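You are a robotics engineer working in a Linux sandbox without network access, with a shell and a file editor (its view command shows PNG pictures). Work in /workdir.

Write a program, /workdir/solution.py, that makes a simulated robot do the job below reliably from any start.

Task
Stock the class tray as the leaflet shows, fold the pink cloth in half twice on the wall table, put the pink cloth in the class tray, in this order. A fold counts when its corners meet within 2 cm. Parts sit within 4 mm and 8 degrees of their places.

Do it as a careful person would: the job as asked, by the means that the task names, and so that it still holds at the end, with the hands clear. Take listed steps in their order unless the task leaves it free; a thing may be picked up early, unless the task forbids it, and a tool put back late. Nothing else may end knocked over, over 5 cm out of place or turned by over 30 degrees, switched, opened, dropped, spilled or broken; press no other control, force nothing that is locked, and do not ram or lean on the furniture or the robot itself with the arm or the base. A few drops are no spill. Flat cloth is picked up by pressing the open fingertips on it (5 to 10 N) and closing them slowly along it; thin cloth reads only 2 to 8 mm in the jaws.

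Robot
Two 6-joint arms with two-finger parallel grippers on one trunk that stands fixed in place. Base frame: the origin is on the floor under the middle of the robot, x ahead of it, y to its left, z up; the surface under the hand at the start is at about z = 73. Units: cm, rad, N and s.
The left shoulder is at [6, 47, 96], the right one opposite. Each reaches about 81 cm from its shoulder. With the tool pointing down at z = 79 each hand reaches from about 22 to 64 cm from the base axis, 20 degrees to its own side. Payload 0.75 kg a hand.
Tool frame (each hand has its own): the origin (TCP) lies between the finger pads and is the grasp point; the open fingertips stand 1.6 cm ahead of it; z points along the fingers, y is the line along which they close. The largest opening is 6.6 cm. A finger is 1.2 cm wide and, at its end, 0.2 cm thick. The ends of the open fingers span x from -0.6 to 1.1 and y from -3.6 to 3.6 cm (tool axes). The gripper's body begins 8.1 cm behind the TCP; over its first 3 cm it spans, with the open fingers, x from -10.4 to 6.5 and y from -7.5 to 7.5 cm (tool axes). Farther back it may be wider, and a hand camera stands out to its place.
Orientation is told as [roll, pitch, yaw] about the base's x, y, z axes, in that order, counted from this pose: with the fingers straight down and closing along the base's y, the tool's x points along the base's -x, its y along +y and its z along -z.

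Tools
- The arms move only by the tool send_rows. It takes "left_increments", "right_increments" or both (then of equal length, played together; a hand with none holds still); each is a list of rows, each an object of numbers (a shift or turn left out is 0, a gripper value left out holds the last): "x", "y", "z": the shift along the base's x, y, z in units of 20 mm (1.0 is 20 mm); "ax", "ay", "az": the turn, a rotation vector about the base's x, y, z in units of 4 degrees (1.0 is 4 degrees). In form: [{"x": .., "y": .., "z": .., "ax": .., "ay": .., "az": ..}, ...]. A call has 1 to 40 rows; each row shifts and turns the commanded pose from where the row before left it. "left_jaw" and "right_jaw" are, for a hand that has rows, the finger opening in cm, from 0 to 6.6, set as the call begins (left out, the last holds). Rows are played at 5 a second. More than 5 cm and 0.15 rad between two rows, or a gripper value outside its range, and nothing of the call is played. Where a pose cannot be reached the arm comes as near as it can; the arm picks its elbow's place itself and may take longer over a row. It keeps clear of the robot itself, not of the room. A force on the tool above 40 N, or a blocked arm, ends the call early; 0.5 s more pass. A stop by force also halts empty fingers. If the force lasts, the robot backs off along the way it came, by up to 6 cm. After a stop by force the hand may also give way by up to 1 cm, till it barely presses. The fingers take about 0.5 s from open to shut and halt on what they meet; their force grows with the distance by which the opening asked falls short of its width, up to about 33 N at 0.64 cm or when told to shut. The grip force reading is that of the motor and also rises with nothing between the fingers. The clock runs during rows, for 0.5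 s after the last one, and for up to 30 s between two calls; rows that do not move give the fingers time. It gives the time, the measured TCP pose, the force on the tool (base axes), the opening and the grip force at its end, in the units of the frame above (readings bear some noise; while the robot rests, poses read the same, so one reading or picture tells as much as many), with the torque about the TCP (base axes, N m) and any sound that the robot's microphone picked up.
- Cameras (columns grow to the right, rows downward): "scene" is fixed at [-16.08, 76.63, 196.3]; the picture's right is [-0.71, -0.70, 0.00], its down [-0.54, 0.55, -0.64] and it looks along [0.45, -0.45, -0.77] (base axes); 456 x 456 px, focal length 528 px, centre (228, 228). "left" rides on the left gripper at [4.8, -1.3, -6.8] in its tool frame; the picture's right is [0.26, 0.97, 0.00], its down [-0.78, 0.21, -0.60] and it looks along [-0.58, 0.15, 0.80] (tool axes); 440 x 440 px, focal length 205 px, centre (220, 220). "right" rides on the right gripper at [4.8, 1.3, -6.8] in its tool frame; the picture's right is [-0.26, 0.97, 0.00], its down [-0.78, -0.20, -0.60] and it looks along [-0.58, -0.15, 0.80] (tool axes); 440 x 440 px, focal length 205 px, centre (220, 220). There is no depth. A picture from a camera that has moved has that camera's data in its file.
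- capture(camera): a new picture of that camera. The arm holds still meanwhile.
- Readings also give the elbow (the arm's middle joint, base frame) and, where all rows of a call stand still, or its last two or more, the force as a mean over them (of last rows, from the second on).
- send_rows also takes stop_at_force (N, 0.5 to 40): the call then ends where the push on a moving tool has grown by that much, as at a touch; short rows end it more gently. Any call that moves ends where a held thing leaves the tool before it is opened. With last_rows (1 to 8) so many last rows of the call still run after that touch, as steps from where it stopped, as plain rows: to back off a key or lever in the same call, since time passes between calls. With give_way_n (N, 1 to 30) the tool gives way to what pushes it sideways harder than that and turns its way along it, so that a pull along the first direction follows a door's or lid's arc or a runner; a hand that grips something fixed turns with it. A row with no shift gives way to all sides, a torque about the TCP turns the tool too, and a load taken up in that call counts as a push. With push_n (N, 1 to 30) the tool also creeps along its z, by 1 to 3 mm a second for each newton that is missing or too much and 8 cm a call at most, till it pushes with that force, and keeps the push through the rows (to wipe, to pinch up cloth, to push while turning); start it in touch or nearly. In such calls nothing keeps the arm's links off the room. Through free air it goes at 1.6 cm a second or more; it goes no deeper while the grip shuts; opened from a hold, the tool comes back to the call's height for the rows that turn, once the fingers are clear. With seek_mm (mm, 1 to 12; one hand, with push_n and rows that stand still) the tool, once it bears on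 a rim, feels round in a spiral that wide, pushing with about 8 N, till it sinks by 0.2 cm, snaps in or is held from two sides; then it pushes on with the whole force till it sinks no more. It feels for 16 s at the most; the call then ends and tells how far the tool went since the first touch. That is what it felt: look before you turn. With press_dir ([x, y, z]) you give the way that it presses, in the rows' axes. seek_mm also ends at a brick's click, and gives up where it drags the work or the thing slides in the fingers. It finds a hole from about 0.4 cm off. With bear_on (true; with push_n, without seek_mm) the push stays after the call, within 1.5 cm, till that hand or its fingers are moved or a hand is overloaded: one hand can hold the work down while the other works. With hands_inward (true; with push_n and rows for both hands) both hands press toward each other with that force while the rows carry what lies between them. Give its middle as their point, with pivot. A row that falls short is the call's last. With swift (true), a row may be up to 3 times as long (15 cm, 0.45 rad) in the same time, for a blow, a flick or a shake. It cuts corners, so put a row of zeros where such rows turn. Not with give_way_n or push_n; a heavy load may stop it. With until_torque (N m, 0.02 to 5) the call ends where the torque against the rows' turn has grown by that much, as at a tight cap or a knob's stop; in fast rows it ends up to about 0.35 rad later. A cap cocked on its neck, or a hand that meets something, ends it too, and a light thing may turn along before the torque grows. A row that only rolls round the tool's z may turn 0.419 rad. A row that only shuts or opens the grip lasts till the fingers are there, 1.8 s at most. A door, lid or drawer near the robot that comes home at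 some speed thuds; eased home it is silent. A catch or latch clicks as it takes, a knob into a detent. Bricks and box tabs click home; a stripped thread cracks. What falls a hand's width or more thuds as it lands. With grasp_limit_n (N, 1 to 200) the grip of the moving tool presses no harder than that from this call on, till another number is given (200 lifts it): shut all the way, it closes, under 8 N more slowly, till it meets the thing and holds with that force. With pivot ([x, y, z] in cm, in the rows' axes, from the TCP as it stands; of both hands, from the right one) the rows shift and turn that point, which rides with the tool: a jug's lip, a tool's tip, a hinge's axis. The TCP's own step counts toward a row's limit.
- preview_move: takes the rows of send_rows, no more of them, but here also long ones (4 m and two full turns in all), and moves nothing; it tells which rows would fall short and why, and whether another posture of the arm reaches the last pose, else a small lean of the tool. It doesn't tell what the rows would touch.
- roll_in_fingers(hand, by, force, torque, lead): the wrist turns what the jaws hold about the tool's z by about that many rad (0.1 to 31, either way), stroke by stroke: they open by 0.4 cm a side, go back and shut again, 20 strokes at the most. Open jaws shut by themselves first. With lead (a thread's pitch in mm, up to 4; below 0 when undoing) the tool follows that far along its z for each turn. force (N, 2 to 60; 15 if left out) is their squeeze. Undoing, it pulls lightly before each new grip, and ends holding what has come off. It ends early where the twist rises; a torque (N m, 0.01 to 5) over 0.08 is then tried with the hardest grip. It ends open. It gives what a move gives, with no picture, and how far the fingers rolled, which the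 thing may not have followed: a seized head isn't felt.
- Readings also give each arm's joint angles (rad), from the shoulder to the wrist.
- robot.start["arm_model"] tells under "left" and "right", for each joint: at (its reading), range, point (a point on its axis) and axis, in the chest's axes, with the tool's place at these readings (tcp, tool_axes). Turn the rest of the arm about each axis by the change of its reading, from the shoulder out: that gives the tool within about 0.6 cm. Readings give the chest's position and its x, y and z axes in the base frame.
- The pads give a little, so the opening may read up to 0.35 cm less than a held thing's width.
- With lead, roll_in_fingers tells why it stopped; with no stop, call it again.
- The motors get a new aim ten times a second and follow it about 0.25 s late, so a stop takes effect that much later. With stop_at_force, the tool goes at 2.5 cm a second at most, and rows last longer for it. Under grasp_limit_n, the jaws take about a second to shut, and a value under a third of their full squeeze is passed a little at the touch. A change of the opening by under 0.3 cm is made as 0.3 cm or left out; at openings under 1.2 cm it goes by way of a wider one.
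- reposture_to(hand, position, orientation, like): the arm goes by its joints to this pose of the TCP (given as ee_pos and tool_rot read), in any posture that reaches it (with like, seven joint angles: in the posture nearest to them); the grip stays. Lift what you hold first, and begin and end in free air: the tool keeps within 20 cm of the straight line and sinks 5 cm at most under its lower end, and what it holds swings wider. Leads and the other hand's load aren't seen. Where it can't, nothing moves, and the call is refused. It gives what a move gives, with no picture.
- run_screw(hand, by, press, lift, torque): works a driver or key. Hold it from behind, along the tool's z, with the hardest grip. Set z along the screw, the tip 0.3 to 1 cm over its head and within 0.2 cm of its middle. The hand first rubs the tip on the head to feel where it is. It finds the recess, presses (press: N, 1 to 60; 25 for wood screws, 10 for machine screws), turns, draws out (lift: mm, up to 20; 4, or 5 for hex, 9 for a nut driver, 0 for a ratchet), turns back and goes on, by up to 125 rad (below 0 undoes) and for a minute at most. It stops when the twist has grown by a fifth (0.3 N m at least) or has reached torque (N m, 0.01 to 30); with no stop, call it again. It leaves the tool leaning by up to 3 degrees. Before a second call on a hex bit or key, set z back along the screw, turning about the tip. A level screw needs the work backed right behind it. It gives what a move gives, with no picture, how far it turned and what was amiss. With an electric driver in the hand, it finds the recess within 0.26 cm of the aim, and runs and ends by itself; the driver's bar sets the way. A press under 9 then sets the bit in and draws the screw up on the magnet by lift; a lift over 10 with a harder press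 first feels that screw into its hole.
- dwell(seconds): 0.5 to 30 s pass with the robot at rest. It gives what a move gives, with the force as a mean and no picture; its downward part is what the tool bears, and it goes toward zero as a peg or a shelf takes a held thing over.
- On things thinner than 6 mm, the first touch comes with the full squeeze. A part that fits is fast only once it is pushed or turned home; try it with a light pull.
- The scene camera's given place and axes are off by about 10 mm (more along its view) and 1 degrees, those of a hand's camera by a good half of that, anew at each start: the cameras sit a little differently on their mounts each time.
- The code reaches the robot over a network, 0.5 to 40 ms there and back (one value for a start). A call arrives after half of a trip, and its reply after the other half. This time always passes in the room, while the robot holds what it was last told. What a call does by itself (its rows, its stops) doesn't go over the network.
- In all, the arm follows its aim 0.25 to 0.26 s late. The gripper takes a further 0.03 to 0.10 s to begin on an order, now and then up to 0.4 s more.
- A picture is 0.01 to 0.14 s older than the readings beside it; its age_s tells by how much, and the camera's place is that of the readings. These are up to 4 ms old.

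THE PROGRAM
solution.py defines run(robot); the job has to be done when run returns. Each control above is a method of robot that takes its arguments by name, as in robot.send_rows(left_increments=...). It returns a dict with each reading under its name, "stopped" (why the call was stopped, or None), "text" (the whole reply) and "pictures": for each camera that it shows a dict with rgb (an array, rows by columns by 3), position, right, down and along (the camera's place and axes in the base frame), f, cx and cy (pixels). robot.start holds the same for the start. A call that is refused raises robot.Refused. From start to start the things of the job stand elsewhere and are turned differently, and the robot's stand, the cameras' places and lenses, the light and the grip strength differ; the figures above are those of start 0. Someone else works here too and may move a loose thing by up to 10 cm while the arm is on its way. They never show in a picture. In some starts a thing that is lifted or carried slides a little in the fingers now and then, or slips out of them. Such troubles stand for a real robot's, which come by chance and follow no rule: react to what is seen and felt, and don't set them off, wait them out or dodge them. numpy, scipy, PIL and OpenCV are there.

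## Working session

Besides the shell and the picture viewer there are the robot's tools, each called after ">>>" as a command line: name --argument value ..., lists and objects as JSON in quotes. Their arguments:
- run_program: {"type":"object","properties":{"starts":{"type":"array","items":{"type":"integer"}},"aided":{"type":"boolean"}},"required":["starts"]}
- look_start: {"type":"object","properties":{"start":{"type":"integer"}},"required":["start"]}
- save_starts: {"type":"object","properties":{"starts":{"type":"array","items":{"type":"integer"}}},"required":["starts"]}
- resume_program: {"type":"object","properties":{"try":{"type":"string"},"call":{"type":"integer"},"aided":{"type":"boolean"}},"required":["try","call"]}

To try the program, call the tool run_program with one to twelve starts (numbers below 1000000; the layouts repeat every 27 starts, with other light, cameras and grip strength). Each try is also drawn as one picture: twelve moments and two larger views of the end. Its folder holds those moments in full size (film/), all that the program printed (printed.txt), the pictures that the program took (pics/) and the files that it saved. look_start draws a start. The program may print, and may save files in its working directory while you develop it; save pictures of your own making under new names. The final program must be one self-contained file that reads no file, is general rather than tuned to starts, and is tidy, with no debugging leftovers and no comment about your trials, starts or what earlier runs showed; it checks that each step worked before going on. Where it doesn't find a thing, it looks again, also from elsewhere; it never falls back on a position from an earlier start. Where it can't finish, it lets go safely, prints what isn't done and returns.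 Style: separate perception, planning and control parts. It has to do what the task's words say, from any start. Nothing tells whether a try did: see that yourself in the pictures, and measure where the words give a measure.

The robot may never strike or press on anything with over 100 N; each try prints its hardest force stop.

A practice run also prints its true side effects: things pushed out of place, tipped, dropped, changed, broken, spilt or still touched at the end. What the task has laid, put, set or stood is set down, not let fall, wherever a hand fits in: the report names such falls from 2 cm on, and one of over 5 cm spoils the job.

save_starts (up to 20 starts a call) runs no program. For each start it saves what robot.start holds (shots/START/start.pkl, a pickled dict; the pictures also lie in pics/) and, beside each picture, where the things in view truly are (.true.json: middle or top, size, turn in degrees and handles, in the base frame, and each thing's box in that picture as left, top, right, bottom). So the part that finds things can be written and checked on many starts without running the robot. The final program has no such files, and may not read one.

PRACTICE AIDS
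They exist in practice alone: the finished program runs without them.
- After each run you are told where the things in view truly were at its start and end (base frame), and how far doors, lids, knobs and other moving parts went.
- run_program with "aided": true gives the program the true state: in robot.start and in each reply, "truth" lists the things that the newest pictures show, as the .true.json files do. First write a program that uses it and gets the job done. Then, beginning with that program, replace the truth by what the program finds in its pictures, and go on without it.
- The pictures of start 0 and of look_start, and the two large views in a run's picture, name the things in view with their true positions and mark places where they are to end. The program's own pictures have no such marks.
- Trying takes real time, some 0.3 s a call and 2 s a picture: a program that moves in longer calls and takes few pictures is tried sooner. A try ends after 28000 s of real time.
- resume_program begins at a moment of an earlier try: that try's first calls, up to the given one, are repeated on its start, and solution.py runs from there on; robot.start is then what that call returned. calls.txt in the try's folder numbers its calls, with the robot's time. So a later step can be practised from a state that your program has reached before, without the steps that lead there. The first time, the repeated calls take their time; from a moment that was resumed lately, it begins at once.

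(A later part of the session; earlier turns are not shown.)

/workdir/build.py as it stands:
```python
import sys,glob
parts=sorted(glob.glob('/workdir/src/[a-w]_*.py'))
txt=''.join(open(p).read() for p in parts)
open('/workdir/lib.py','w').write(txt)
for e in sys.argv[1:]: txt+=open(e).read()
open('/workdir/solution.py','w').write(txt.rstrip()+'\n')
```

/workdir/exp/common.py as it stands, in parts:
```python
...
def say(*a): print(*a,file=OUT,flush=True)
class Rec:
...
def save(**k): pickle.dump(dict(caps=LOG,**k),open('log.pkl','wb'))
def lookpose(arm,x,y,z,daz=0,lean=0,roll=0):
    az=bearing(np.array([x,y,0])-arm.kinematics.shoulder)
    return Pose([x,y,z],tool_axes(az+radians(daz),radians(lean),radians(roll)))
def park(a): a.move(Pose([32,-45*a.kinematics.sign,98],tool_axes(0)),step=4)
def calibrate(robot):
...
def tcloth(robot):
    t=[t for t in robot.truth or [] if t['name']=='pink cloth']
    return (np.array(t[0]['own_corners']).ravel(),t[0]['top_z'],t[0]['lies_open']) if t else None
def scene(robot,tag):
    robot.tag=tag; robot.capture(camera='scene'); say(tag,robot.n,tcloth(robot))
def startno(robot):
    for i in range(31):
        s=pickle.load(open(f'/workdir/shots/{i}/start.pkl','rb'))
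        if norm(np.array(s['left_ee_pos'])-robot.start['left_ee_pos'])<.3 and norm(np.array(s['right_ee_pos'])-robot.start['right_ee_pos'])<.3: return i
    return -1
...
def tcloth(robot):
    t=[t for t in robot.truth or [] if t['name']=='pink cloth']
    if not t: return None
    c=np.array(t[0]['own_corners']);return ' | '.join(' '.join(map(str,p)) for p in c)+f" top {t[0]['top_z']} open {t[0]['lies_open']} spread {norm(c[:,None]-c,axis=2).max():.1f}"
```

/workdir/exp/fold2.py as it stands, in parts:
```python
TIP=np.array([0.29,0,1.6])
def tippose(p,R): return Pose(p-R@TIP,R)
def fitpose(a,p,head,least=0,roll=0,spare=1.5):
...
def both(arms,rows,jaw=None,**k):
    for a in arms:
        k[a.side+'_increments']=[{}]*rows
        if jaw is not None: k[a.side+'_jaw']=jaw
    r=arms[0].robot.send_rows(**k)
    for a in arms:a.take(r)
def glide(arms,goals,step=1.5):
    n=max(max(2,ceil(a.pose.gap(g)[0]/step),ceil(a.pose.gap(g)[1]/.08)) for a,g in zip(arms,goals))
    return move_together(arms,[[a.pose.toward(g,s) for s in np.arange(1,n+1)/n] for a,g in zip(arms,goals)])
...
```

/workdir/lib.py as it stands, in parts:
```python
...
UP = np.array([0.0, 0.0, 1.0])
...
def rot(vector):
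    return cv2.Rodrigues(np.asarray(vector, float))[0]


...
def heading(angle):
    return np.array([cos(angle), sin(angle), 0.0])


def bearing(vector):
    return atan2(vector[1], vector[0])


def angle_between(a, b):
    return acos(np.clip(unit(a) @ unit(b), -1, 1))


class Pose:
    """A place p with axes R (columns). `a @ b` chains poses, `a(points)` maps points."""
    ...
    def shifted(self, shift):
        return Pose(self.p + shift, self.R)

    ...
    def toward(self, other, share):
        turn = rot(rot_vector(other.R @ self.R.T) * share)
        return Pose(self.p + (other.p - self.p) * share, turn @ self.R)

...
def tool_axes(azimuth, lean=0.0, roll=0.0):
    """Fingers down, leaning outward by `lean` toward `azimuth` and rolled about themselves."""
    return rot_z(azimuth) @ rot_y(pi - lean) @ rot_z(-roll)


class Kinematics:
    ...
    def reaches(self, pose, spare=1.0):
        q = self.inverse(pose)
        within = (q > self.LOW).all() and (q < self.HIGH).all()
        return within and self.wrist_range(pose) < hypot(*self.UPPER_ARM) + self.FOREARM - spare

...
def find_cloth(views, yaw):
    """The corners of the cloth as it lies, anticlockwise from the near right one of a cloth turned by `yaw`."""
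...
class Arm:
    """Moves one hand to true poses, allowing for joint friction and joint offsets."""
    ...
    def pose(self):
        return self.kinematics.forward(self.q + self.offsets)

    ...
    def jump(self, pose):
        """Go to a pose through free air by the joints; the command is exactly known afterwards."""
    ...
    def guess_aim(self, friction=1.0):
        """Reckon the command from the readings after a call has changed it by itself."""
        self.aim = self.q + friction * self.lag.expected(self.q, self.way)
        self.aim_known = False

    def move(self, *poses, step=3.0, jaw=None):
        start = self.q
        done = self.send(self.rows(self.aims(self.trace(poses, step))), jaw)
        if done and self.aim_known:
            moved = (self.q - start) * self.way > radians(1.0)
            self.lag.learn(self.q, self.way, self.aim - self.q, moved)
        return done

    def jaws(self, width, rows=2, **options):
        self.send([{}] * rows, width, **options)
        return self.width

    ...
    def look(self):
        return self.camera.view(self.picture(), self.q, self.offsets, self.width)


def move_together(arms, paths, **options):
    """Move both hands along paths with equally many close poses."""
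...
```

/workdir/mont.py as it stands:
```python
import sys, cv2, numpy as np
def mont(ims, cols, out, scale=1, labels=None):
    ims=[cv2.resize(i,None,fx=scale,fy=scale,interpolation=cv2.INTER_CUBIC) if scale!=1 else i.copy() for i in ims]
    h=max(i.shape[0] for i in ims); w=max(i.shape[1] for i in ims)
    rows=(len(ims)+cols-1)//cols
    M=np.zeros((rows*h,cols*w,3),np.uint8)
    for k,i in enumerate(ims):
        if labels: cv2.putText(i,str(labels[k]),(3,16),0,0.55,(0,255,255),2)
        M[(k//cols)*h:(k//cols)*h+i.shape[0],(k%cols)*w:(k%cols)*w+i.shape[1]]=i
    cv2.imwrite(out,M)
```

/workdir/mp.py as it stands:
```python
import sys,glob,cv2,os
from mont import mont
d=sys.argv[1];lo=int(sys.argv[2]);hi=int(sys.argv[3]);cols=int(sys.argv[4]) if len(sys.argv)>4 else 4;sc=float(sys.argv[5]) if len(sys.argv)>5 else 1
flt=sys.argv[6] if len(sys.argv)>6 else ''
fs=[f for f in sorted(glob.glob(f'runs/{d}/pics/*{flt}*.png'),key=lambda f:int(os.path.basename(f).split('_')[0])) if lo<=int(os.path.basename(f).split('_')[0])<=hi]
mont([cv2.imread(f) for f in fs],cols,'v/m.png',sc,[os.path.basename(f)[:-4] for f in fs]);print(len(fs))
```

View /workdir/v/m.png

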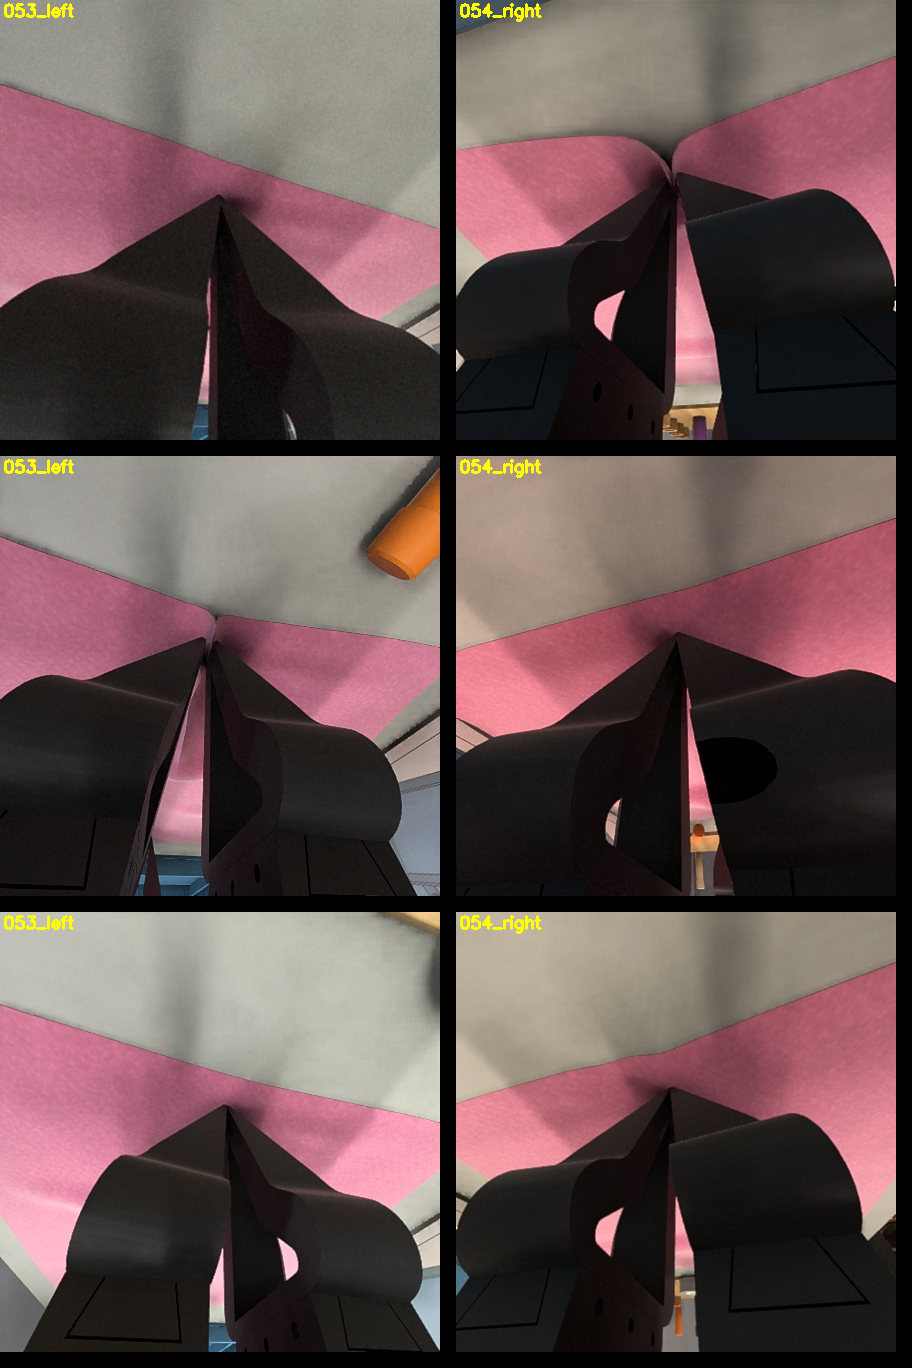

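```bash
cd /workdir && sed -n '/^def reachpose/,/^def lay/p' exp/fold2.py | sed '$d' > exp/cl.py && cat > exp/p2.py <<'E'
def setup(robot,ol,orr):
    L,R=Arm(robot,'left'),Arm(robot,'right');L.offsets=np.radians(ol);R.offsets=np.radians(orr)
    return L,R
def raw(robot,cam): robot.capture(camera=cam)
def test(a,g,head,w,force,roll=0,lift=4,limit=6):
    robot=a.robot;Rt=fitpose(a,g,head,roll=roll);P=tippose(g,Rt)
    a.move(P.shifted(UP*3),jaw=w);a.move(P.shifted(UP*.5),step=1)
    both([a],3,push_n=force,press_dir=[0,0,-1]);p0=a.pose;f0=a.force[2];tq=np.array(a.reply[a.side+'_torque'])
    both([a],14,0,push_n=force,press_dir=[0,0,-1],grasp_limit_n=limit);w1=a.width;both([a],2,0,grasp_limit_n=200)
    p1=a.pose;w2=a.width
    glide([a],[a.pose.shifted(UP*lift)],1);a.guess_aim();raw(robot,a.side)
    say(f'w{w} f{force} lean {degrees(angle_between(Rt[:,2],-UP)):.0f} fz {f0} tilt {degrees(p0.R[2,1]):.2f} {degrees(p1.R[2,1]):.2f} d',p0.p-P.p,p1.p-P.p,'widths',w1,w2,a.width,a.reply[a.side+'_gripper_force'],tcloth(robot))
    a.move(P.shifted(UP*.8),step=1);a.jaws(w,3);a.move(P.shifted(UP*4))
def run(robot):
    robot=Rec(robot)
    L,R=setup(robot,[0.52,0.28,-0.52,-2.22,1.46,0.],[0.99,0.41,-0.41,-0.8,-2.05,1.84])
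    L.jump(Pose([32,45,100],tool_axes(0)));R.jump(Pose([36,-20,90],tool_axes(0)))
    yaw=radians(9)
    test(R,np.array([43.9,-5,73.2]),yaw,6.6,8)
    test(R,np.array([43.9,-5,73.2]),yaw,6.6,14)
    test(R,np.array([45.9,-6,73.2]),yaw+pi/2,5,14)
    L.move(Pose([40,20,85],tool_axes(0)))
    test(L,np.array([39.9,17,73.2]),yaw,5,20)
    test(L,np.array([39.9,17,73.2]),yaw,6.6,5)
    test(L,np.array([39.9,17,73.2]),yaw,6.6,10,limit=30)
E
python build.py exp/common.py exp/cl.py exp/p2.py
```

```text
(no output)
```

>>> resume_program --try "009_start2" --call 65 --aided true

```text
start 2: the program crashed; ended at 90 s after 2 calls; force stops 0; side effects: none; picture: runs/010_start2/film.png
truly, at the start (base frame, cm): class tray middle [57.0, -24.6, 76.4], turned -87.0 degrees; ribbon spool middle [52.1, 56.9, 73.9], turned 166.0 degrees; ribbon spool middle [74.0, 44.2, 73.9], turned -91.0 degrees; ribbon spool middle [38.1, 32.3, 73.9], turned -172.0 degrees; ribbon spool middle [50.8, 49.8, 74.5], turned 129.0 degrees; ribbon spool middle [72.7, 52.5, 73.9], turned -101.0 degrees; stamen tube middle [74.0, 36.9, 76.4], turned 88.0 degrees; stamen tube middle [34.1, 54.3, 76.4], turned -94.0 degrees; stamen tube middle [52.4, 30.9, 76.4], turned -92.0 degrees; stamen tube middle [66.8, 39.8, 77.0], turned 174.0 degrees; tint pot middle [63.2, 31.4, 75.1], turned 22.0 degrees; tint pot middle [40.2, 46.0, 75.7], turned -87.0 degrees; pink cloth middle [48.8, 8.4, 73.1], its own corners [[35.8, 25.7, 73.1], [33.9, -7.5, 73.1], [61.6, -8.4, 73.1], [63.6, 23.6, 73.1]], 100% lying open; wall table top [56.0, 10.0, 73.0], turned -90.0 degrees; class tray top [51.2, -24.9, 73.5], turned -87.0 degrees
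truly, at the end (base frame, cm): class tray middle [57.0, -24.6, 76.4], turned -87.0 degrees; ribbon spool middle [52.1, 56.9, 73.9], turned 166.0 degrees; ribbon spool middle [74.0, 44.2, 73.9], turned -91.0 degrees; ribbon spool middle [38.1, 32.3, 73.9], turned -172.0 degrees; ribbon spool middle [50.8, 49.8, 74.5], turned 129.0 degrees; ribbon spool middle [72.7, 52.5, 73.9], turned -101.0 degrees; stamen tube middle [74.0, 36.9, 76.4], turned 88.0 degrees; stamen tube middle [34.1, 54.3, 76.4], turned -94.0 degrees; stamen tube middle [52.4, 30.9, 76.4], turned -92.0 degrees; stamen tube middle [66.8, 39.8, 77.0], turned 174.0 degrees; tint pot middle [63.2, 31.4, 75.1], turned 22.0 degrees; tint pot middle [40.2, 46.0, 75.7], turned -87.0 degrees; pink cloth middle [46.0, 6.9, 73.2], its own corners [[36.9, 22.8, 73.1], [42.0, -10.8, 73.2], [43.0, -10.6, 73.1], [37.5, 22.3, 73.1]], 51% lying open; wall table top [56.0, 10.0, 73.0], turned -90.0 degrees; class tray top [51.2, -24.9, 73.5], turned -87.0 degrees; parts board middle [52.2, 44.5, 74.1], turned -90.0 degrees
Traceback (most recent call last):
  File "solution.py", line 696, in run
    test(R,np.array([43.9,-5,73.2]),yaw,6.6,8)
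    ~~~~^^^^^^^^^^^^^^^^^^^^^^^^^^^^^^^^^^^^^^
  File "solution.py", line 683, in test
    robot=a.robot;Rt=fitpose(a,g,head,roll=roll);P=tippose(g,Rt)
                     ^^^^^^^
NameError: name 'fitpose' is not defined
```

```bash
cd /workdir && sed -n '1,/^def lay/p' exp/fold2.py | sed '$d' > exp/cl.py && cat build.py && cat >> build.py <<'E'

# undefined-name check
import symtable, builtins
_src=open('solution.py').read();_t=symtable.symtable(_src,'solution.py','exec')
_def={s.get_name() for s in _t.get_symbols() if s.is_assigned() or s.is_imported() or s.is_namespace()}|set(dir(builtins))
_used=set()
def _walk(t):
    for s in t.get_symbols():
        if s.is_referenced() and (s.is_global() or t is _t):
            _used.add(s.get_name())
            if s.get_name() not in _def: print('UNDEFINED',s.get_name(),'in',t.get_name())
    for c in t.get_children(): _walk(c)
_walk(_t)
if '-u' in sys.argv or len(sys.argv)==1: print('unused:',sorted(_def-set(dir(builtins))-_used))
E
python build.py exp/common.py exp/cl.py exp/p2.py
```

```text
import sys,glob
parts=sorted(glob.glob('/workdir/src/[a-w]_*.py'))
txt=''.join(open(p).read() for p in parts)
open('/workdir/lib.py','w').write(txt)
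for e in sys.argv[1:]: txt+=open(e).read()
open('/workdir/solution.py','w').write(txt.rstrip()+'\n')
```

>>> resume_program --try "009_start2" --call 65 --aided true

```text
start 2: the program ran to its end; ended at 196 s after 63 calls; force stops 0; side effects: none; picture: runs/011_start2/film.png
truly, at the start (base frame, cm): class tray middle [57.0, -24.6, 76.4], turned -87.0 degrees; ribbon spool middle [52.1, 56.9, 73.9], turned 166.0 degrees; ribbon spool middle [74.0, 44.2, 73.9], turned -91.0 degrees; ribbon spool middle [38.1, 32.3, 73.9], turned -172.0 degrees; ribbon spool middle [50.8, 49.8, 74.5], turned 129.0 degrees; ribbon spool middle [72.7, 52.5, 73.9], turned -101.0 degrees; stamen tube middle [74.0, 36.9, 76.4], turned 88.0 degrees; stamen tube middle [34.1, 54.3, 76.4], turned -94.0 degrees; stamen tube middle [52.4, 30.9, 76.4], turned -92.0 degrees; stamen tube middle [66.8, 39.8, 77.0], turned 174.0 degrees; tint pot middle [63.2, 31.4, 75.1], turned 22.0 degrees; tint pot middle [40.2, 46.0, 75.7], turned -87.0 degrees; pink cloth middle [48.8, 8.4, 73.1], its own corners [[35.8, 25.7, 73.1], [33.9, -7.5, 73.1], [61.6, -8.4, 73.1], [63.6, 23.6, 73.1]], 100% lying open; wall table top [56.0, 10.0, 73.0], turned -90.0 degrees; class tray top [51.2, -24.9, 73.5], turned -87.0 degrees
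truly, at the end (base frame, cm): class tray middle [57.0, -24.6, 76.4], turned -87.0 degrees; ribbon spool middle [52.1, 56.9, 73.9], turned 166.0 degrees; ribbon spool middle [74.0, 44.2, 73.9], turned -91.0 degrees; ribbon spool middle [38.1, 32.3, 73.9], turned -172.0 degrees; ribbon spool middle [50.8, 49.8, 74.5], turned 129.0 degrees; ribbon spool middle [72.7, 52.5, 73.9], turned -101.0 degrees; stamen tube middle [74.0, 36.9, 76.4], turned 88.0 degrees; stamen tube middle [34.1, 54.3, 76.4], turned -94.0 degrees; stamen tube middle [52.4, 30.9, 76.4], turned -92.0 degrees; stamen tube middle [66.8, 39.8, 77.0], turned 174.0 degrees; tint pot middle [63.2, 31.4, 75.1], turned 22.0 degrees; tint pot middle [40.2, 46.0, 75.7], turned -87.0 degrees; pink cloth middle [43.0, 9.4, 73.5], its own corners [[35.6, 20.2, 73.2], [37.5, -6.5, 73.2], [37.7, -6.6, 73.1], [39.2, 20.3, 73.1]], 43% lying open; wall table top [56.0, 10.0, 73.0], turned -90.0 degrees; parts board middle [52.2, 44.5, 74.1], turned -90.0 degrees; leaflet middle [73.5, 11.5, 87.7], turned -90.0 degrees
```

```bash
cd /workdir && cat runs/011_start2/out.txt; python mp.py 011_start2 1 999 3 1
```

```text
w6.6 f8 lean 0 fz 7.2 tilt 0.16 0.89 d [ 0.1   0.29 -0.14] [ 0.68  0.61 -0.12] widths 1.15 0.84 0.82 22.5 35.4 20.8 73.1 | 42.1 -7.4 73.3 | 42.1 -9.2 73.1 | 37.3 21.8 73.1 top 77.0 open 0.5 spread 31.4
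w6.6 f14 lean 0 fz 10.7 tilt 0.98 1.80 d [ 0.41  0.32 -0.09] [ 1.04  0.63 -0.13] widths 1.03 0.77 0.74 21.1 35.3 20.6 73.1 | 41.7 -6.6 73.2 | 41.9 -7.7 73.1 | 37.2 21.5 73.1 top 76.3 open 0.48 spread 29.6
w5 f14 lean 3 fz 10.4 tilt -0.70 -2.27 d [ 0.2   0.21 -0.14] [ 0.78  0.77 -0.15] widths 0.91 0.29 0.24 13.8 35.4 19.3 73.1 | 42.2 -8.1 73.2 | 42.4 -8.2 73.1 | 37.3 20.2 73.1 top 77.2 open 0.44 spread 28.9
w5 f20 lean 0 fz 21.8 tilt -1.14 -2.34 d [ 0.33 -0.47  0.01] [ 0.97 -0.88 -0.03] widths 0.31 0.31 0.22 3.6 37.5 16.8 73.7 | 39.7 -12.0 73.2 | 39.7 -11.8 73.1 | 38.8 18.4 73.1 top 76.2 open 0.47 spread 30.4
w6.6 f5 lean 0 fz 7.9 tilt -0.18 -0.69 d [-0.19  0.13 -0.03] [ 0.07 -0.26 -0.04] widths 0.86 0.86 0.29 21.6 36.6 16.3 76.2 | 39.0 -9.7 73.2 | 39.0 -9.6 73.1 | 39.3 17.2 75.0 top 79.1 open 0.42 spread 27.0
w6.6 f10 lean 0 fz 13.7 tilt 0.17 -0.23 d [-0.09  0.12 -0.05] [ 0.06 -0.1  -0.06] widths 0.36 0.36 0.34 11.1 36.3 16.5 76.0 | 37.5 -6.5 73.2 | 37.7 -6.6 73.1 | 39.9 17.2 75.2 top 80.1 open 0.39 spread 24.0
7
```

View /workdir/v/m.png

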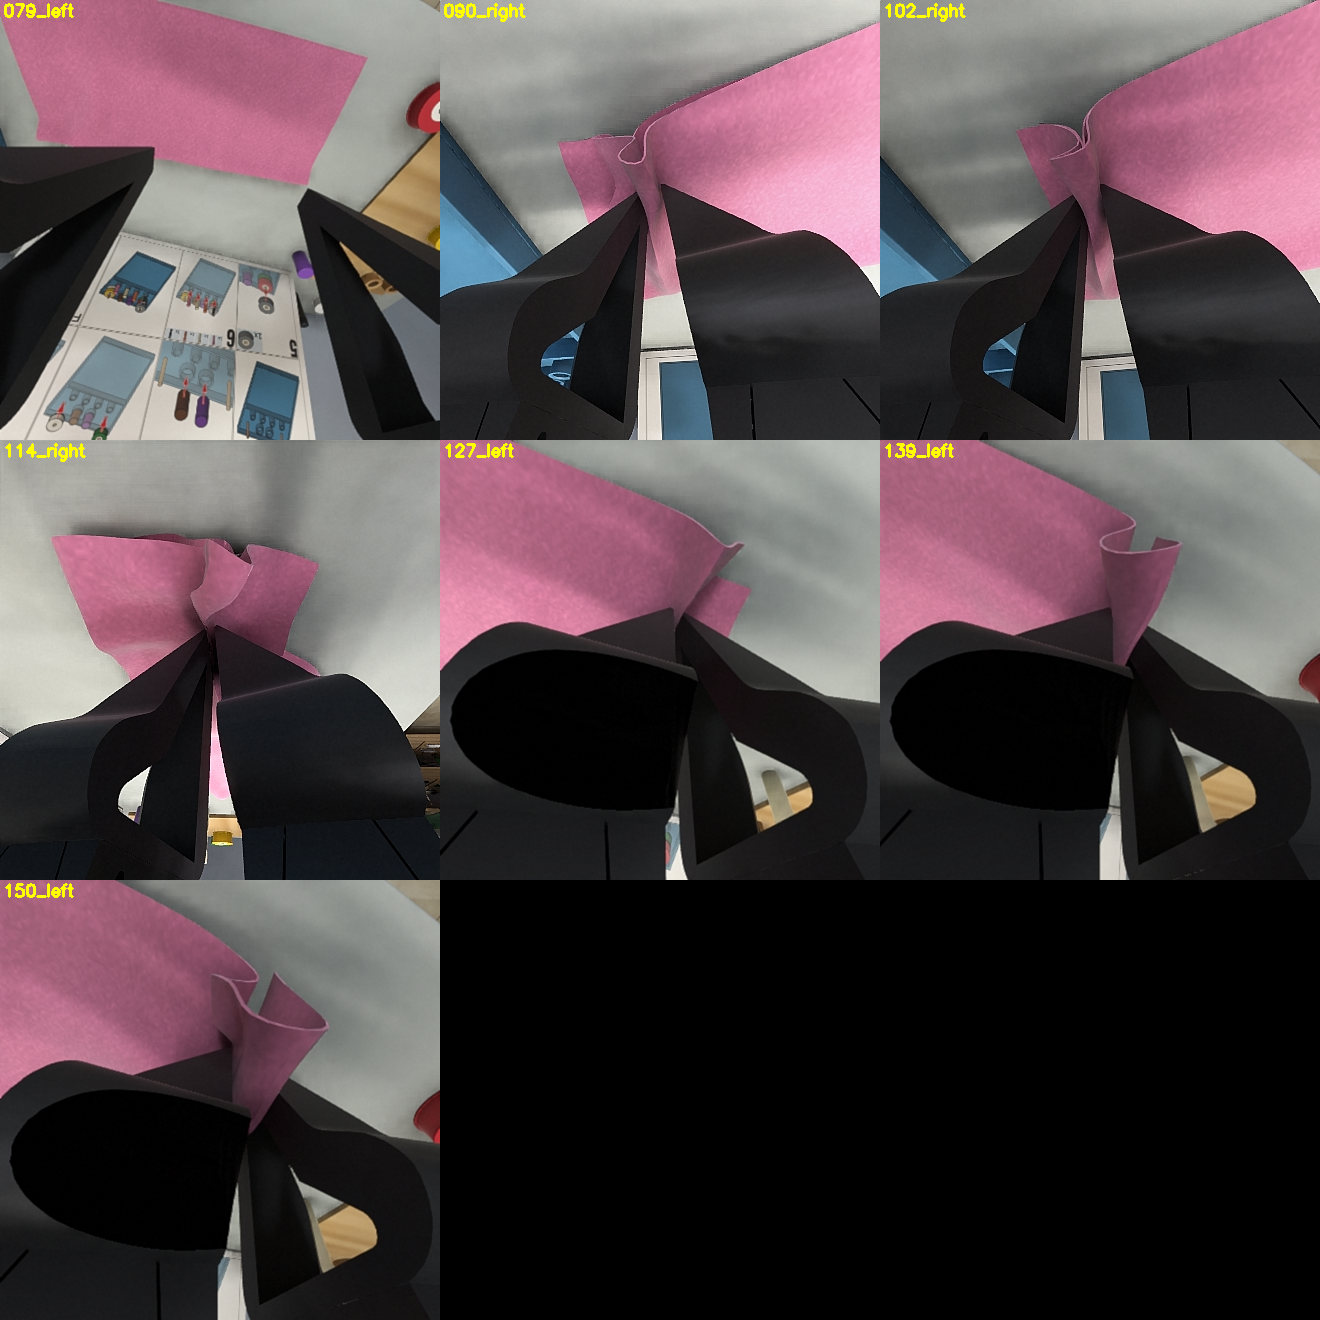

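```bash
cd /workdir && cat > exp/fold3.py <<'E'
def pinch(arms,poses,w,force=6):
    robot=arms[0].robot
    for a,P in zip(arms,poses): a.move(P.shifted(UP*2),jaw=w);a.move(P.shifted(UP*.6),step=1)
    both(arms,3,push_n=force,press_dir=[0,0,-1]);say('pressed',[(a.pose.p-P.p,a.force[2].item(),round(degrees(a.pose.R[2,1]),1)) for a,P in zip(arms,poses)])
    both(arms,14,0,push_n=force,press_dir=[0,0,-1],grasp_limit_n=6);both(arms,2,0,grasp_limit_n=200)
    say('shut',[(a.pose.p-P.p,a.width,a.reply[a.side+'_gripper_force']) for a,P in zip(arms,poses)])
    for a in arms:a.look()
    glide(arms,[a.pose.shifted(UP*3) for a in arms],1)
    for a in arms:a.guess_aim()
    say('lift',[(a.width,a.reply[a.side+'_gripper_force']) for a in arms])
def holdpose(a,p,head,way,tilt):
    T=rot(np.cross(UP,way)*tilt)
    for lean in range(0,55,3):
        P=tippose(p,T@tool_axes(head,radians(lean)))
        if a.kinematics.reaches(P,1.5): return P
    say('no pose',a.side,p);return P
def lay(arms,length,end,way,heads,tilt,drag=3,top_ok=1.5):
    robot=arms[0].robot;floor=end[0][2]
    glide(arms,[a.pose.shifted(UP*(73+length+top_ok-a.pose(TIP)[2])) for a in arms]);scene(robot,'hang')
    for a in arms:a.look()
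    A=[holdpose(a,e-way*(length+drag)+UP*(length+1),h,way,0) for a,e,h in zip(arms,end,heads)]
    B=[holdpose(a,e+UP*1.3,h,way,tilt) for a,e,h in zip(arms,end,heads)]
    glide(arms,A);both(arms,4)
    paths=[]
    for e,Pa,Pb in zip(end,A,B):
        path=[]
        for s in np.linspace(0,1,25)[1:]:
            d=s*(length+drag);z=np.interp(d,[0,1.5,4.5,length+drag],[length+.5,length-1.2,length-2.8,1.3])
            path.append(tippose(e-way*(length+drag-d)+UP*z,Pa.toward(Pb,s).R))
        paths.append(path)
    move_together(arms,paths);scene(robot,'down');say([(a.pose.p-p[-1].p,a.width) for a,p in zip(arms,paths)])
    if norm(arms[0].pose.p-paths[0][-1].p)>2: say(arms[0].reply['text'][:400])
    both(arms,3,1.8)
    glide(arms,[a.pose.shifted(way*3.0+UP*2) for a in arms],1);glide(arms,[a.pose.shifted(UP*8) for a in arms],2);scene(robot,'laid')
def run(robot):
    robot=Rec(robot)
    try: go(robot)
    finally: save()
def go(robot):
    no=startno(robot);say(no)
    L,R,c=calibrate(robot);arms=(L,R)
    NL,NR,FR,FL=c;yaw=bearing(FL+FR-NL-NR);ex=heading(yaw);ey=np.cross(UP,ex);w,f={0:(6.6,5),1:(5.5,5),2:(6.6,8),4:(5.5,8),5:(6.6,5),7:(5,6)}[no]
    poses=[]
    for a,s in((L,1),(R,-1)):
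        g=((NL+FL)/2 if s>0 else (NR+FR)/2)-s*ey*2.5
        P=holdpose(a,g,yaw-s*pi/2,ex,0)
        a.move(P.shifted(UP*10));poses.append(P)
    pinch(arms,poses,w,f)
    tb=[t for t in robot.start['truth'] if t['name']=='wall table'][0]['top']
    span=norm((L.pose(TIP)-R.pose(TIP))[:2])-.2;y0=c[:,1].mean();ex=heading(0);ey=np.cross(UP,ex)
    mid=np.array([tb[0]-22.85+5.5,y0,73.1])
    lay(arms,13.85-w/2+.5,[mid+ey*span/2,mid-ey*span/2],-ex,[-pi/2,pi/2],radians(30))
    A,B=(L,R) if y0>2 else (R,L)
    park(B);A.move(lookpose(A,mid[0]+3,y0-3*A.kinematics.sign,94,0,0,-45*A.kinematics.sign),jaw=6.6);robot.tag='strip'
    q=find_cloth([A.look()],0);say('strip',q[:,:2].ravel(),norm(q-np.roll(q,1,0),axis=1))
    yaw=bearing(q[1]+q[2]-q[0]-q[3]);ex=heading(yaw);ey=np.cross(UP,ex);g=q.mean(0)+UP*.1
    P=holdpose(A,g,yaw,ey,0);A.move(P.shifted(UP*5));pinch([A],[P],6.6,f)
    way=heading(-pi/2*A.kinematics.sign);end=np.array([g[0],y0-8 if A is R else y0+3,73.1])
    lay([A],16.65-2.8,[end],way,[0],radians(30))
    park(L);mid=end-way*6
    R.move(lookpose(R,mid[0]-4,mid[1]-3,92,0,10,-45),jaw=6.6);robot.tag='square'
    q=find_cloth([R.look()],yaw);say('square',q[:,:2].ravel(),norm(q-np.roll(q,1,0),axis=1))
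E
python build.py exp/common.py exp/cl.py exp/fold3.py
```

```text
(no output)
```

>>> run_program --starts '[0,1,2,4,5,7]' --aided true

```text
start 0: the program ran to its end; ended at 123 s after 81 calls; force stops 0; side effects: none; picture: runs/012_start0/film.png
truly, at the start (base frame, cm): class tray middle [53.4, -29.7, 76.4], turned -93.0 degrees; ribbon spool middle [43.7, 37.9, 74.5], turned 152.0 degrees; ribbon spool middle [48.1, 51.1, 74.2], turned -62.0 degrees; ribbon spool middle [45.3, 25.8, 73.9], turned 90.0 degrees; ribbon spool middle [36.4, 48.5, 74.4], turned -161.0 degrees; ribbon spool middle [73.2, 49.2, 73.9], turned -35.0 degrees; stamen tube middle [35.3, 34.2, 76.4], turned -33.0 degrees; stamen tube middle [38.0, 26.5, 73.9], turned 175.0 degrees; stamen tube middle [51.9, 33.8, 77.0], turned -110.0 degrees; stamen tube middle [72.5, 34.0, 76.4], turned -66.0 degrees; tint pot middle [57.7, 36.3, 75.7], turned -70.0 degrees; tint pot middle [59.5, 43.9, 75.7], turned 123.0 degrees; pink cloth middle [49.1, 2.8, 73.1], its own corners [[35.4, 19.5, 73.1], [35.0, -13.7, 73.1], [62.6, -13.5, 73.1], [63.2, 18.7, 73.1]], 98% lying open; wall table top [56.0, 5.0, 73.0], turned -90.0 degrees; class tray top [47.6, -29.4, 73.5], turned -93.0 degrees
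truly, at the end (base frame, cm): class tray middle [53.4, -29.7, 76.4], turned -93.0 degrees; ribbon spool middle [43.7, 37.9, 74.5], turned 152.0 degrees; ribbon spool middle [48.1, 51.1, 74.2], turned -62.0 degrees; ribbon spool middle [45.3, 25.8, 73.9], turned 90.0 degrees; ribbon spool middle [36.4, 48.5, 74.4], turned -161.0 degrees; ribbon spool middle [73.2, 49.2, 73.9], turned -35.0 degrees; stamen tube middle [35.3, 34.2, 76.4], turned -33.0 degrees; stamen tube middle [38.0, 26.5, 73.9], turned 175.0 degrees; stamen tube middle [51.9, 33.8, 77.0], turned -110.0 degrees; stamen tube middle [72.5, 34.0, 76.4], turned -66.0 degrees; tint pot middle [57.7, 36.3, 75.7], turned -70.0 degrees; tint pot middle [59.5, 43.9, 75.7], turned 123.0 degrees; pink cloth middle [43.5, 4.2, 73.2], its own corners [[50.1, 20.9, 73.1], [49.4, -12.8, 73.1], [49.5, -12.5, 73.1], [50.2, 20.5, 73.1]], 48% lying open; wall table top [56.0, 5.0, 73.0], turned -90.0 degrees; class tray top [47.6, -29.4, 73.5], turned -93.0 degrees; parts board middle [52.2, 39.5, 74.1], turned -90.0 degrees

start 1: the program ran to its end; ended at 123 s after 81 calls; force stops 0; side effects: none; picture: runs/012_start1/film.png
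truly, at the start (base frame, cm): class tray middle [58.3, -30.8, 76.4], turned -88.0 degrees; ribbon spool middle [35.8, 43.5, 74.3], turned 88.0 degrees; ribbon spool middle [53.8, 51.9, 73.9], turned 106.0 degrees; ribbon spool middle [40.4, 51.0, 74.2], turned -170.0 degrees; ribbon spool middle [48.6, 32.9, 74.5], turned -166.0 degrees; ribbon spool middle [40.9, 26.0, 73.9], turned -171.0 degrees; stamen tube middle [75.9, 39.3, 76.4], turned 57.0 degrees; stamen tube middle [56.9, 26.5, 73.9], turned 169.0 degrees; stamen tube middle [60.5, 52.0, 76.4], turned 2.0 degrees; stamen tube middle [47.2, 26.2, 76.4], turned -57.0 degrees; tint pot middle [74.5, 48.4, 75.1], turned 117.0 degrees; tint pot middle [53.3, 39.5, 75.7], turned 139.0 degrees; pink cloth middle [51.6, 3.7, 73.1], its own corners [[36.9, 19.6, 73.1], [38.5, -13.7, 73.1], [66.3, -11.8, 73.4], [64.8, 20.3, 73.1]], 100% lying open; wall table top [56.0, 5.0, 73.0], turned -90.0 degrees; class tray top [52.6, -31.0, 73.5], turned -88.0 degrees; parts board middle [52.2, 39.5, 74.1], turned -90.0 degrees
truly, at the end (base frame, cm): class tray middle [58.3, -30.8, 76.4], turned -88.0 degrees; ribbon spool middle [35.8, 43.5, 74.3], turned 88.0 degrees; ribbon spool middle [53.8, 51.9, 73.9], turned 106.0 degrees; ribbon spool middle [40.4, 51.0, 74.2], turned -170.0 degrees; ribbon spool middle [48.6, 32.9, 74.5], turned -166.0 degrees; ribbon spool middle [40.9, 26.0, 73.9], turned -171.0 degrees; stamen tube middle [75.9, 39.3, 76.4], turned 57.0 degrees; stamen tube middle [56.9, 26.5, 73.9], turned 169.0 degrees; stamen tube middle [60.5, 52.0, 76.4], turned 2.0 degrees; stamen tube middle [47.2, 26.2, 76.4], turned -57.0 degrees; tint pot middle [74.5, 48.4, 75.1], turned 117.0 degrees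; tint pot middle [53.3, 39.5, 75.7], turned 139.0 degrees; pink cloth middle [45.6, 1.1, 74.0], its own corners [[54.1, -4.4, 73.1], [50.3, -7.6, 74.4], [51.0, -6.3, 73.4], [49.2, 2.6, 73.2]], 24% lying open; wall table top [56.0, 5.0, 73.0], turned -90.0 degrees; class tray top [52.6, -31.0, 73.5], turned -88.0 degrees; leaflet middle [72.0, 7.3, 87.7], turned -90.0 degrees

start 2: the program ran to its end; ended at 124 s after 81 calls; force stops 0; side effects: none; picture: runs/012_start2/film.png
truly, at the start (base frame, cm): class tray middle [57.0, -24.6, 76.4], turned -87.0 degrees; ribbon spool middle [52.1, 56.9, 73.9], turned 166.0 degrees; ribbon spool middle [74.0, 44.2, 73.9], turned -91.0 degrees; ribbon spool middle [38.1, 32.3, 73.9], turned -172.0 degrees; ribbon spool middle [50.8, 49.8, 74.5], turned 129.0 degrees; ribbon spool middle [72.7, 52.5, 73.9], turned -101.0 degrees; stamen tube middle [74.0, 36.9, 76.4], turned 88.0 degrees; stamen tube middle [34.1, 54.3, 76.4], turned -94.0 degrees; stamen tube middle [52.4, 30.9, 76.4], turned -92.0 degrees; stamen tube middle [66.8, 39.8, 77.0], turned 174.0 degrees; tint pot middle [63.2, 31.4, 75.1], turned 22.0 degrees; tint pot middle [40.2, 46.0, 75.7], turned -87.0 degrees; pink cloth middle [48.8, 8.4, 73.1], its own corners [[35.8, 25.7, 73.1], [33.9, -7.5, 73.1], [61.6, -8.4, 73.1], [63.6, 23.6, 73.1]], 100% lying open; wall table top [56.0, 10.0, 73.0], turned -90.0 degrees; class tray top [51.2, -24.9, 73.5], turned -87.0 degrees
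truly, at the end (base frame, cm): class tray middle [57.0, -24.6, 76.4], turned -87.0 degrees; ribbon spool middle [52.1, 56.9, 73.9], turned 166.0 degrees; ribbon spool middle [74.0, 44.2, 73.9], turned -91.0 degrees; ribbon spool middle [38.1, 32.3, 73.9], turned -172.0 degrees; ribbon spool middle [50.8, 49.8, 74.5], turned 129.0 degrees; ribbon spool middle [72.7, 52.5, 73.9], turned -101.0 degrees; stamen tube middle [74.0, 36.9, 76.4], turned 88.0 degrees; stamen tube middle [34.1, 54.3, 76.4], turned -94.0 degrees; stamen tube middle [52.4, 30.9, 76.4], turned -92.0 degrees; stamen tube middle [66.8, 39.8, 77.0], turned 174.0 degrees; tint pot middle [63.2, 31.4, 75.1], turned 22.0 degrees; tint pot middle [40.2, 46.0, 75.7], turned -87.0 degrees; pink cloth middle [44.7, 5.4, 73.8], its own corners [[52.5, -0.6, 73.1], [50.0, -3.2, 73.1], [54.2, -0.3, 73.1], [47.8, 1.8, 73.1]], 27% lying open; wall table top [56.0, 10.0, 73.0], turned -90.0 degrees; class tray top [51.2, -24.9, 73.5], turned -87.0 degrees; parts board middle [52.2, 44.5, 74.1], turned -90.0 degrees

start 4: the program ran to its end; ended at 125 s after 81 calls; force stops 0; side effects: none; picture: runs/012_start4/film.png
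truly, at the start (base frame, cm): class tray middle [55.1, -29.8, 76.4], turned -89.0 degrees; ribbon spool middle [72.6, 33.5, 73.9], turned -86.0 degrees; ribbon spool middle [46.5, 51.0, 74.2], turned -174.0 degrees; ribbon spool middle [37.5, 48.3, 74.5], turned 25.0 degrees; ribbon spool middle [55.9, 44.5, 74.5], turned 57.0 degrees; ribbon spool middle [55.8, 30.5, 74.5], turned 140.0 degrees; stamen tube middle [56.1, 36.4, 77.0], turned -92.0 degrees; stamen tube middle [64.4, 52.2, 76.4], turned 81.0 degrees; stamen tube middle [33.4, 34.4, 76.4], turned 56.0 degrees; stamen tube middle [57.7, 52.2, 76.4], turned 152.0 degrees; tint pot middle [73.7, 43.4, 75.1], turned -152.0 degrees; tint pot middle [72.5, 52.7, 75.1], turned -40.0 degrees; pink cloth middle [48.2, 8.0, 73.1], its own corners [[34.5, 24.7, 73.1], [34.1, -8.5, 73.1], [61.8, -8.3, 73.1], [62.3, 23.9, 73.1]], 98% lying open; wall table top [56.0, 5.0, 73.0], turned -90.0 degrees; class tray top [49.4, -29.9, 73.5], turned -89.0 degrees
truly, at the end (base frame, cm): class tray middle [55.1, -29.8, 76.4], turned -89.0 degrees; ribbon spool middle [72.6, 33.5, 73.9], turned -86.0 degrees; ribbon spool middle [46.5, 51.0, 74.2], turned -174.0 degrees; ribbon spool middle [37.5, 48.3, 74.5], turned 25.0 degrees; ribbon spool middle [55.9, 44.5, 74.5], turned 57.0 degrees; ribbon spool middle [55.8, 30.5, 74.5], turned 140.0 degrees; stamen tube middle [56.1, 36.4, 77.0], turned -92.0 degrees; stamen tube middle [64.4, 52.2, 76.4], turned 81.0 degrees; stamen tube middle [57.7, 52.2, 76.4], turned 152.0 degrees; tint pot middle [73.7, 43.4, 75.1], turned -152.0 degrees; tint pot middle [72.5, 52.7, 75.1], turned -40.0 degrees; pink cloth middle [48.3, 5.1, 74.6], its own corners [[55.4, 1.2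, 74.0], [47.6, -0.7, 73.1], [48.7, -4.3, 73.6], [50.0, 8.0, 73.1]], 19% lying open; wall table top [56.0, 5.0, 73.0], turned -90.0 degrees; class tray top [49.4, -29.9, 73.5], turned -89.0 degrees; leaflet middle [72.5, 6.7, 87.7], turned -91.0 degrees; parts board middle [52.2, 39.5, 74.1], turned -90.0 degrees

start 5: the program crashed; ended at 65 s after 44 calls; force stops 0; side effects: class cloth is still touched; picture: runs/012_start5/film.png
truly, at the start (base frame, cm): class tray middle [58.0, -25.3, 76.4], turned -87.0 degrees; ribbon spool middle [48.1, 50.5, 74.5], turned 157.0 degrees; ribbon spool middle [74.6, 40.5, 73.9], turned -40.0 degrees; ribbon spool middle [45.7, 31.8, 73.9], turned 47.0 degrees; ribbon spool middle [59.6, 52.3, 74.5], turned -175.0 degrees; ribbon spool middle [69.0, 53.4, 74.3], turned 155.0 degrees; stamen tube middle [54.6, 30.7, 76.4], turned 79.0 degrees; stamen tube middle [53.0, 41.4, 77.0], turned -12.0 degrees; stamen tube middle [42.0, 58.5, 73.8], turned 0.0 degrees; stamen tube middle [54.5, 48.4, 77.0], turned 117.0 degrees; tint pot middle [57.1, 42.2, 75.7], turned -116.0 degrees; tint pot middle [47.6, 57.7, 75.1], turned 47.0 degrees; pink cloth middle [46.7, 11.4, 73.1], its own corners [[32.8, 27.9, 73.1], [32.8, -5.3, 73.1], [60.4, -4.7, 73.1], [60.6, 27.4, 73.1]], 98% lying open; class tray top [52.3, -25.6, 73.5], turned -87.0 degrees; parts board middle [52.2, 44.5, 74.1], turned -90.0 degrees; leaflet middle [73.5, 11.5, 87.7], turned -90.0 degrees
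truly, at the end (base frame, cm): class tray middle [58.0, -25.3, 76.4], turned -87.0 degrees; ribbon spool middle [48.1, 50.5, 74.5], turned 157.0 degrees; ribbon spool middle [74.6, 40.5, 73.9], turned -40.0 degrees; ribbon spool middle [45.7, 31.8, 73.9], turned 47.0 degrees; ribbon spool middle [59.6, 52.3, 74.5], turned -175.0 degrees; ribbon spool middle [69.0, 53.4, 74.3], turned 155.0 degrees; stamen tube middle [54.6, 30.7, 76.4], turned 79.0 degrees; stamen tube middle [53.0, 41.4, 77.0], turned -12.0 degrees; stamen tube middle [42.0, 58.5, 73.8], turned 0.0 degrees; stamen tube middle [54.5, 48.4, 77.0], turned 117.0 degrees; tint pot middle [57.1, 42.2, 75.7], turned -116.0 degrees; tint pot middle [47.6, 57.7, 75.1], turned 47.0 degrees; pink cloth middle [46.6, 11.2, 73.7], its own corners [[36.0, 28.2, 73.1], [36.1, -5.7, 73.1], [57.1, -5.5, 73.1], [57.3, 27.8, 73.1]], 80% lying open; parts board middle [52.2, 44.5, 74.1], turned -90.0 degrees; leaflet middle [73.5, 11.5, 87.7], turned -90.0 degrees
Traceback (most recent call last):
  File "solution.py", line 747, in run
    try: go(robot)
         ~~^^^^^^^
  File "solution.py", line 759, in go
    tb=[t for t in robot.start['truth'] if t['name']=='wall table'][0]['top']
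       ~~~~~~~~~~~~~~~~~~~~~~~~~~~~~~~~~~~~~~~~~~~~~~~~~~~~~~~~~~~~^^^
IndexError: list index out of range

start 7: the program ran to its end; ended at 121 s after 81 calls; force stops 0; side effects: none; picture: runs/012_start7/film.png
truly, at the start (base frame, cm): class tray middle [54.5, -26.7, 76.4], turned -91.0 degrees; ribbon spool middle [42.5, 40.8, 74.5], turned -166.0 degrees; ribbon spool middle [68.8, 44.5, 73.9], turned -164.0 degrees; ribbon spool middle [32.8, 49.5, 74.5], turned 48.0 degrees; ribbon spool middle [31.1, 57.0, 73.9], turned -33.0 degrees; ribbon spool middle [52.8, 47.0, 74.5], turned -5.0 degrees; stamen tube middle [53.0, 30.0, 76.4], turned -48.0 degrees; stamen tube middle [38.2, 56.5, 76.4], turned -63.0 degrees; stamen tube middle [51.9, 41.3, 77.0], turned -133.0 degrees; stamen tube middle [69.1, 54.1, 76.4], turned -60.0 degrees; tint pot middle [43.9, 56.0, 75.1], turned -10.0 degrees; tint pot middle [46.6, 31.4, 74.3], turned 5.0 degrees; pink cloth middle [42.4, 10.4, 73.1], its own corners [[28.1, 26.6, 73.1], [28.8, -6.6, 73.1], [56.5, -5.4, 73.1], [56.0, 26.7, 73.1]], 98% lying open; wall table top [51.1, 10.0, 73.0], turned -90.0 degrees; class tray top [48.8, -26.6, 73.5], turned -91.0 degrees; parts board middle [47.2, 44.5, 74.1], turned -90.0 degrees
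truly, at the end (base frame, cm): class tray middle [54.5, -26.7, 76.4], turned -91.0 degrees; ribbon spool middle [42.5, 40.8, 74.5], turned -166.0 degrees; ribbon spool middle [68.8, 44.5, 73.9], turned -164.0 degrees; ribbon spool middle [32.8, 49.5, 74.5], turned 48.0 degrees; ribbon spool middle [31.1, 57.0, 73.9], turned -33.0 degrees; ribbon spool middle [52.8, 47.0, 74.5], turned -5.0 degrees; stamen tube middle [38.2, 56.5, 76.4], turned -63.0 degrees; stamen tube middle [51.9, 41.3, 77.0], turned -133.0 degrees; stamen tube middle [69.1, 54.1, 76.4], turned -60.0 degrees; tint pot middle [43.9, 56.0, 75.1], turned -10.0 degrees; tint pot middle [46.6, 31.4, 74.3], turned 5.0 degrees; pink cloth middle [40.0, 6.8, 73.7], its own corners [[46.4, -3.0, 73.3], [46.5, -0.5, 73.4], [46.1, -0.7, 73.7], [47.0, 0.2, 73.1]], 25% lying open; wall table top [51.1, 10.0, 73.0], turned -90.0 degrees; class tray top [48.8, -26.6, 73.5], turned -91.0 degrees; parts board middle [47.2, 44.5, 74.1], turned -90.0 degrees; leaflet middle [67.4, 8.0, 87.7], turned -88.0 degrees
```

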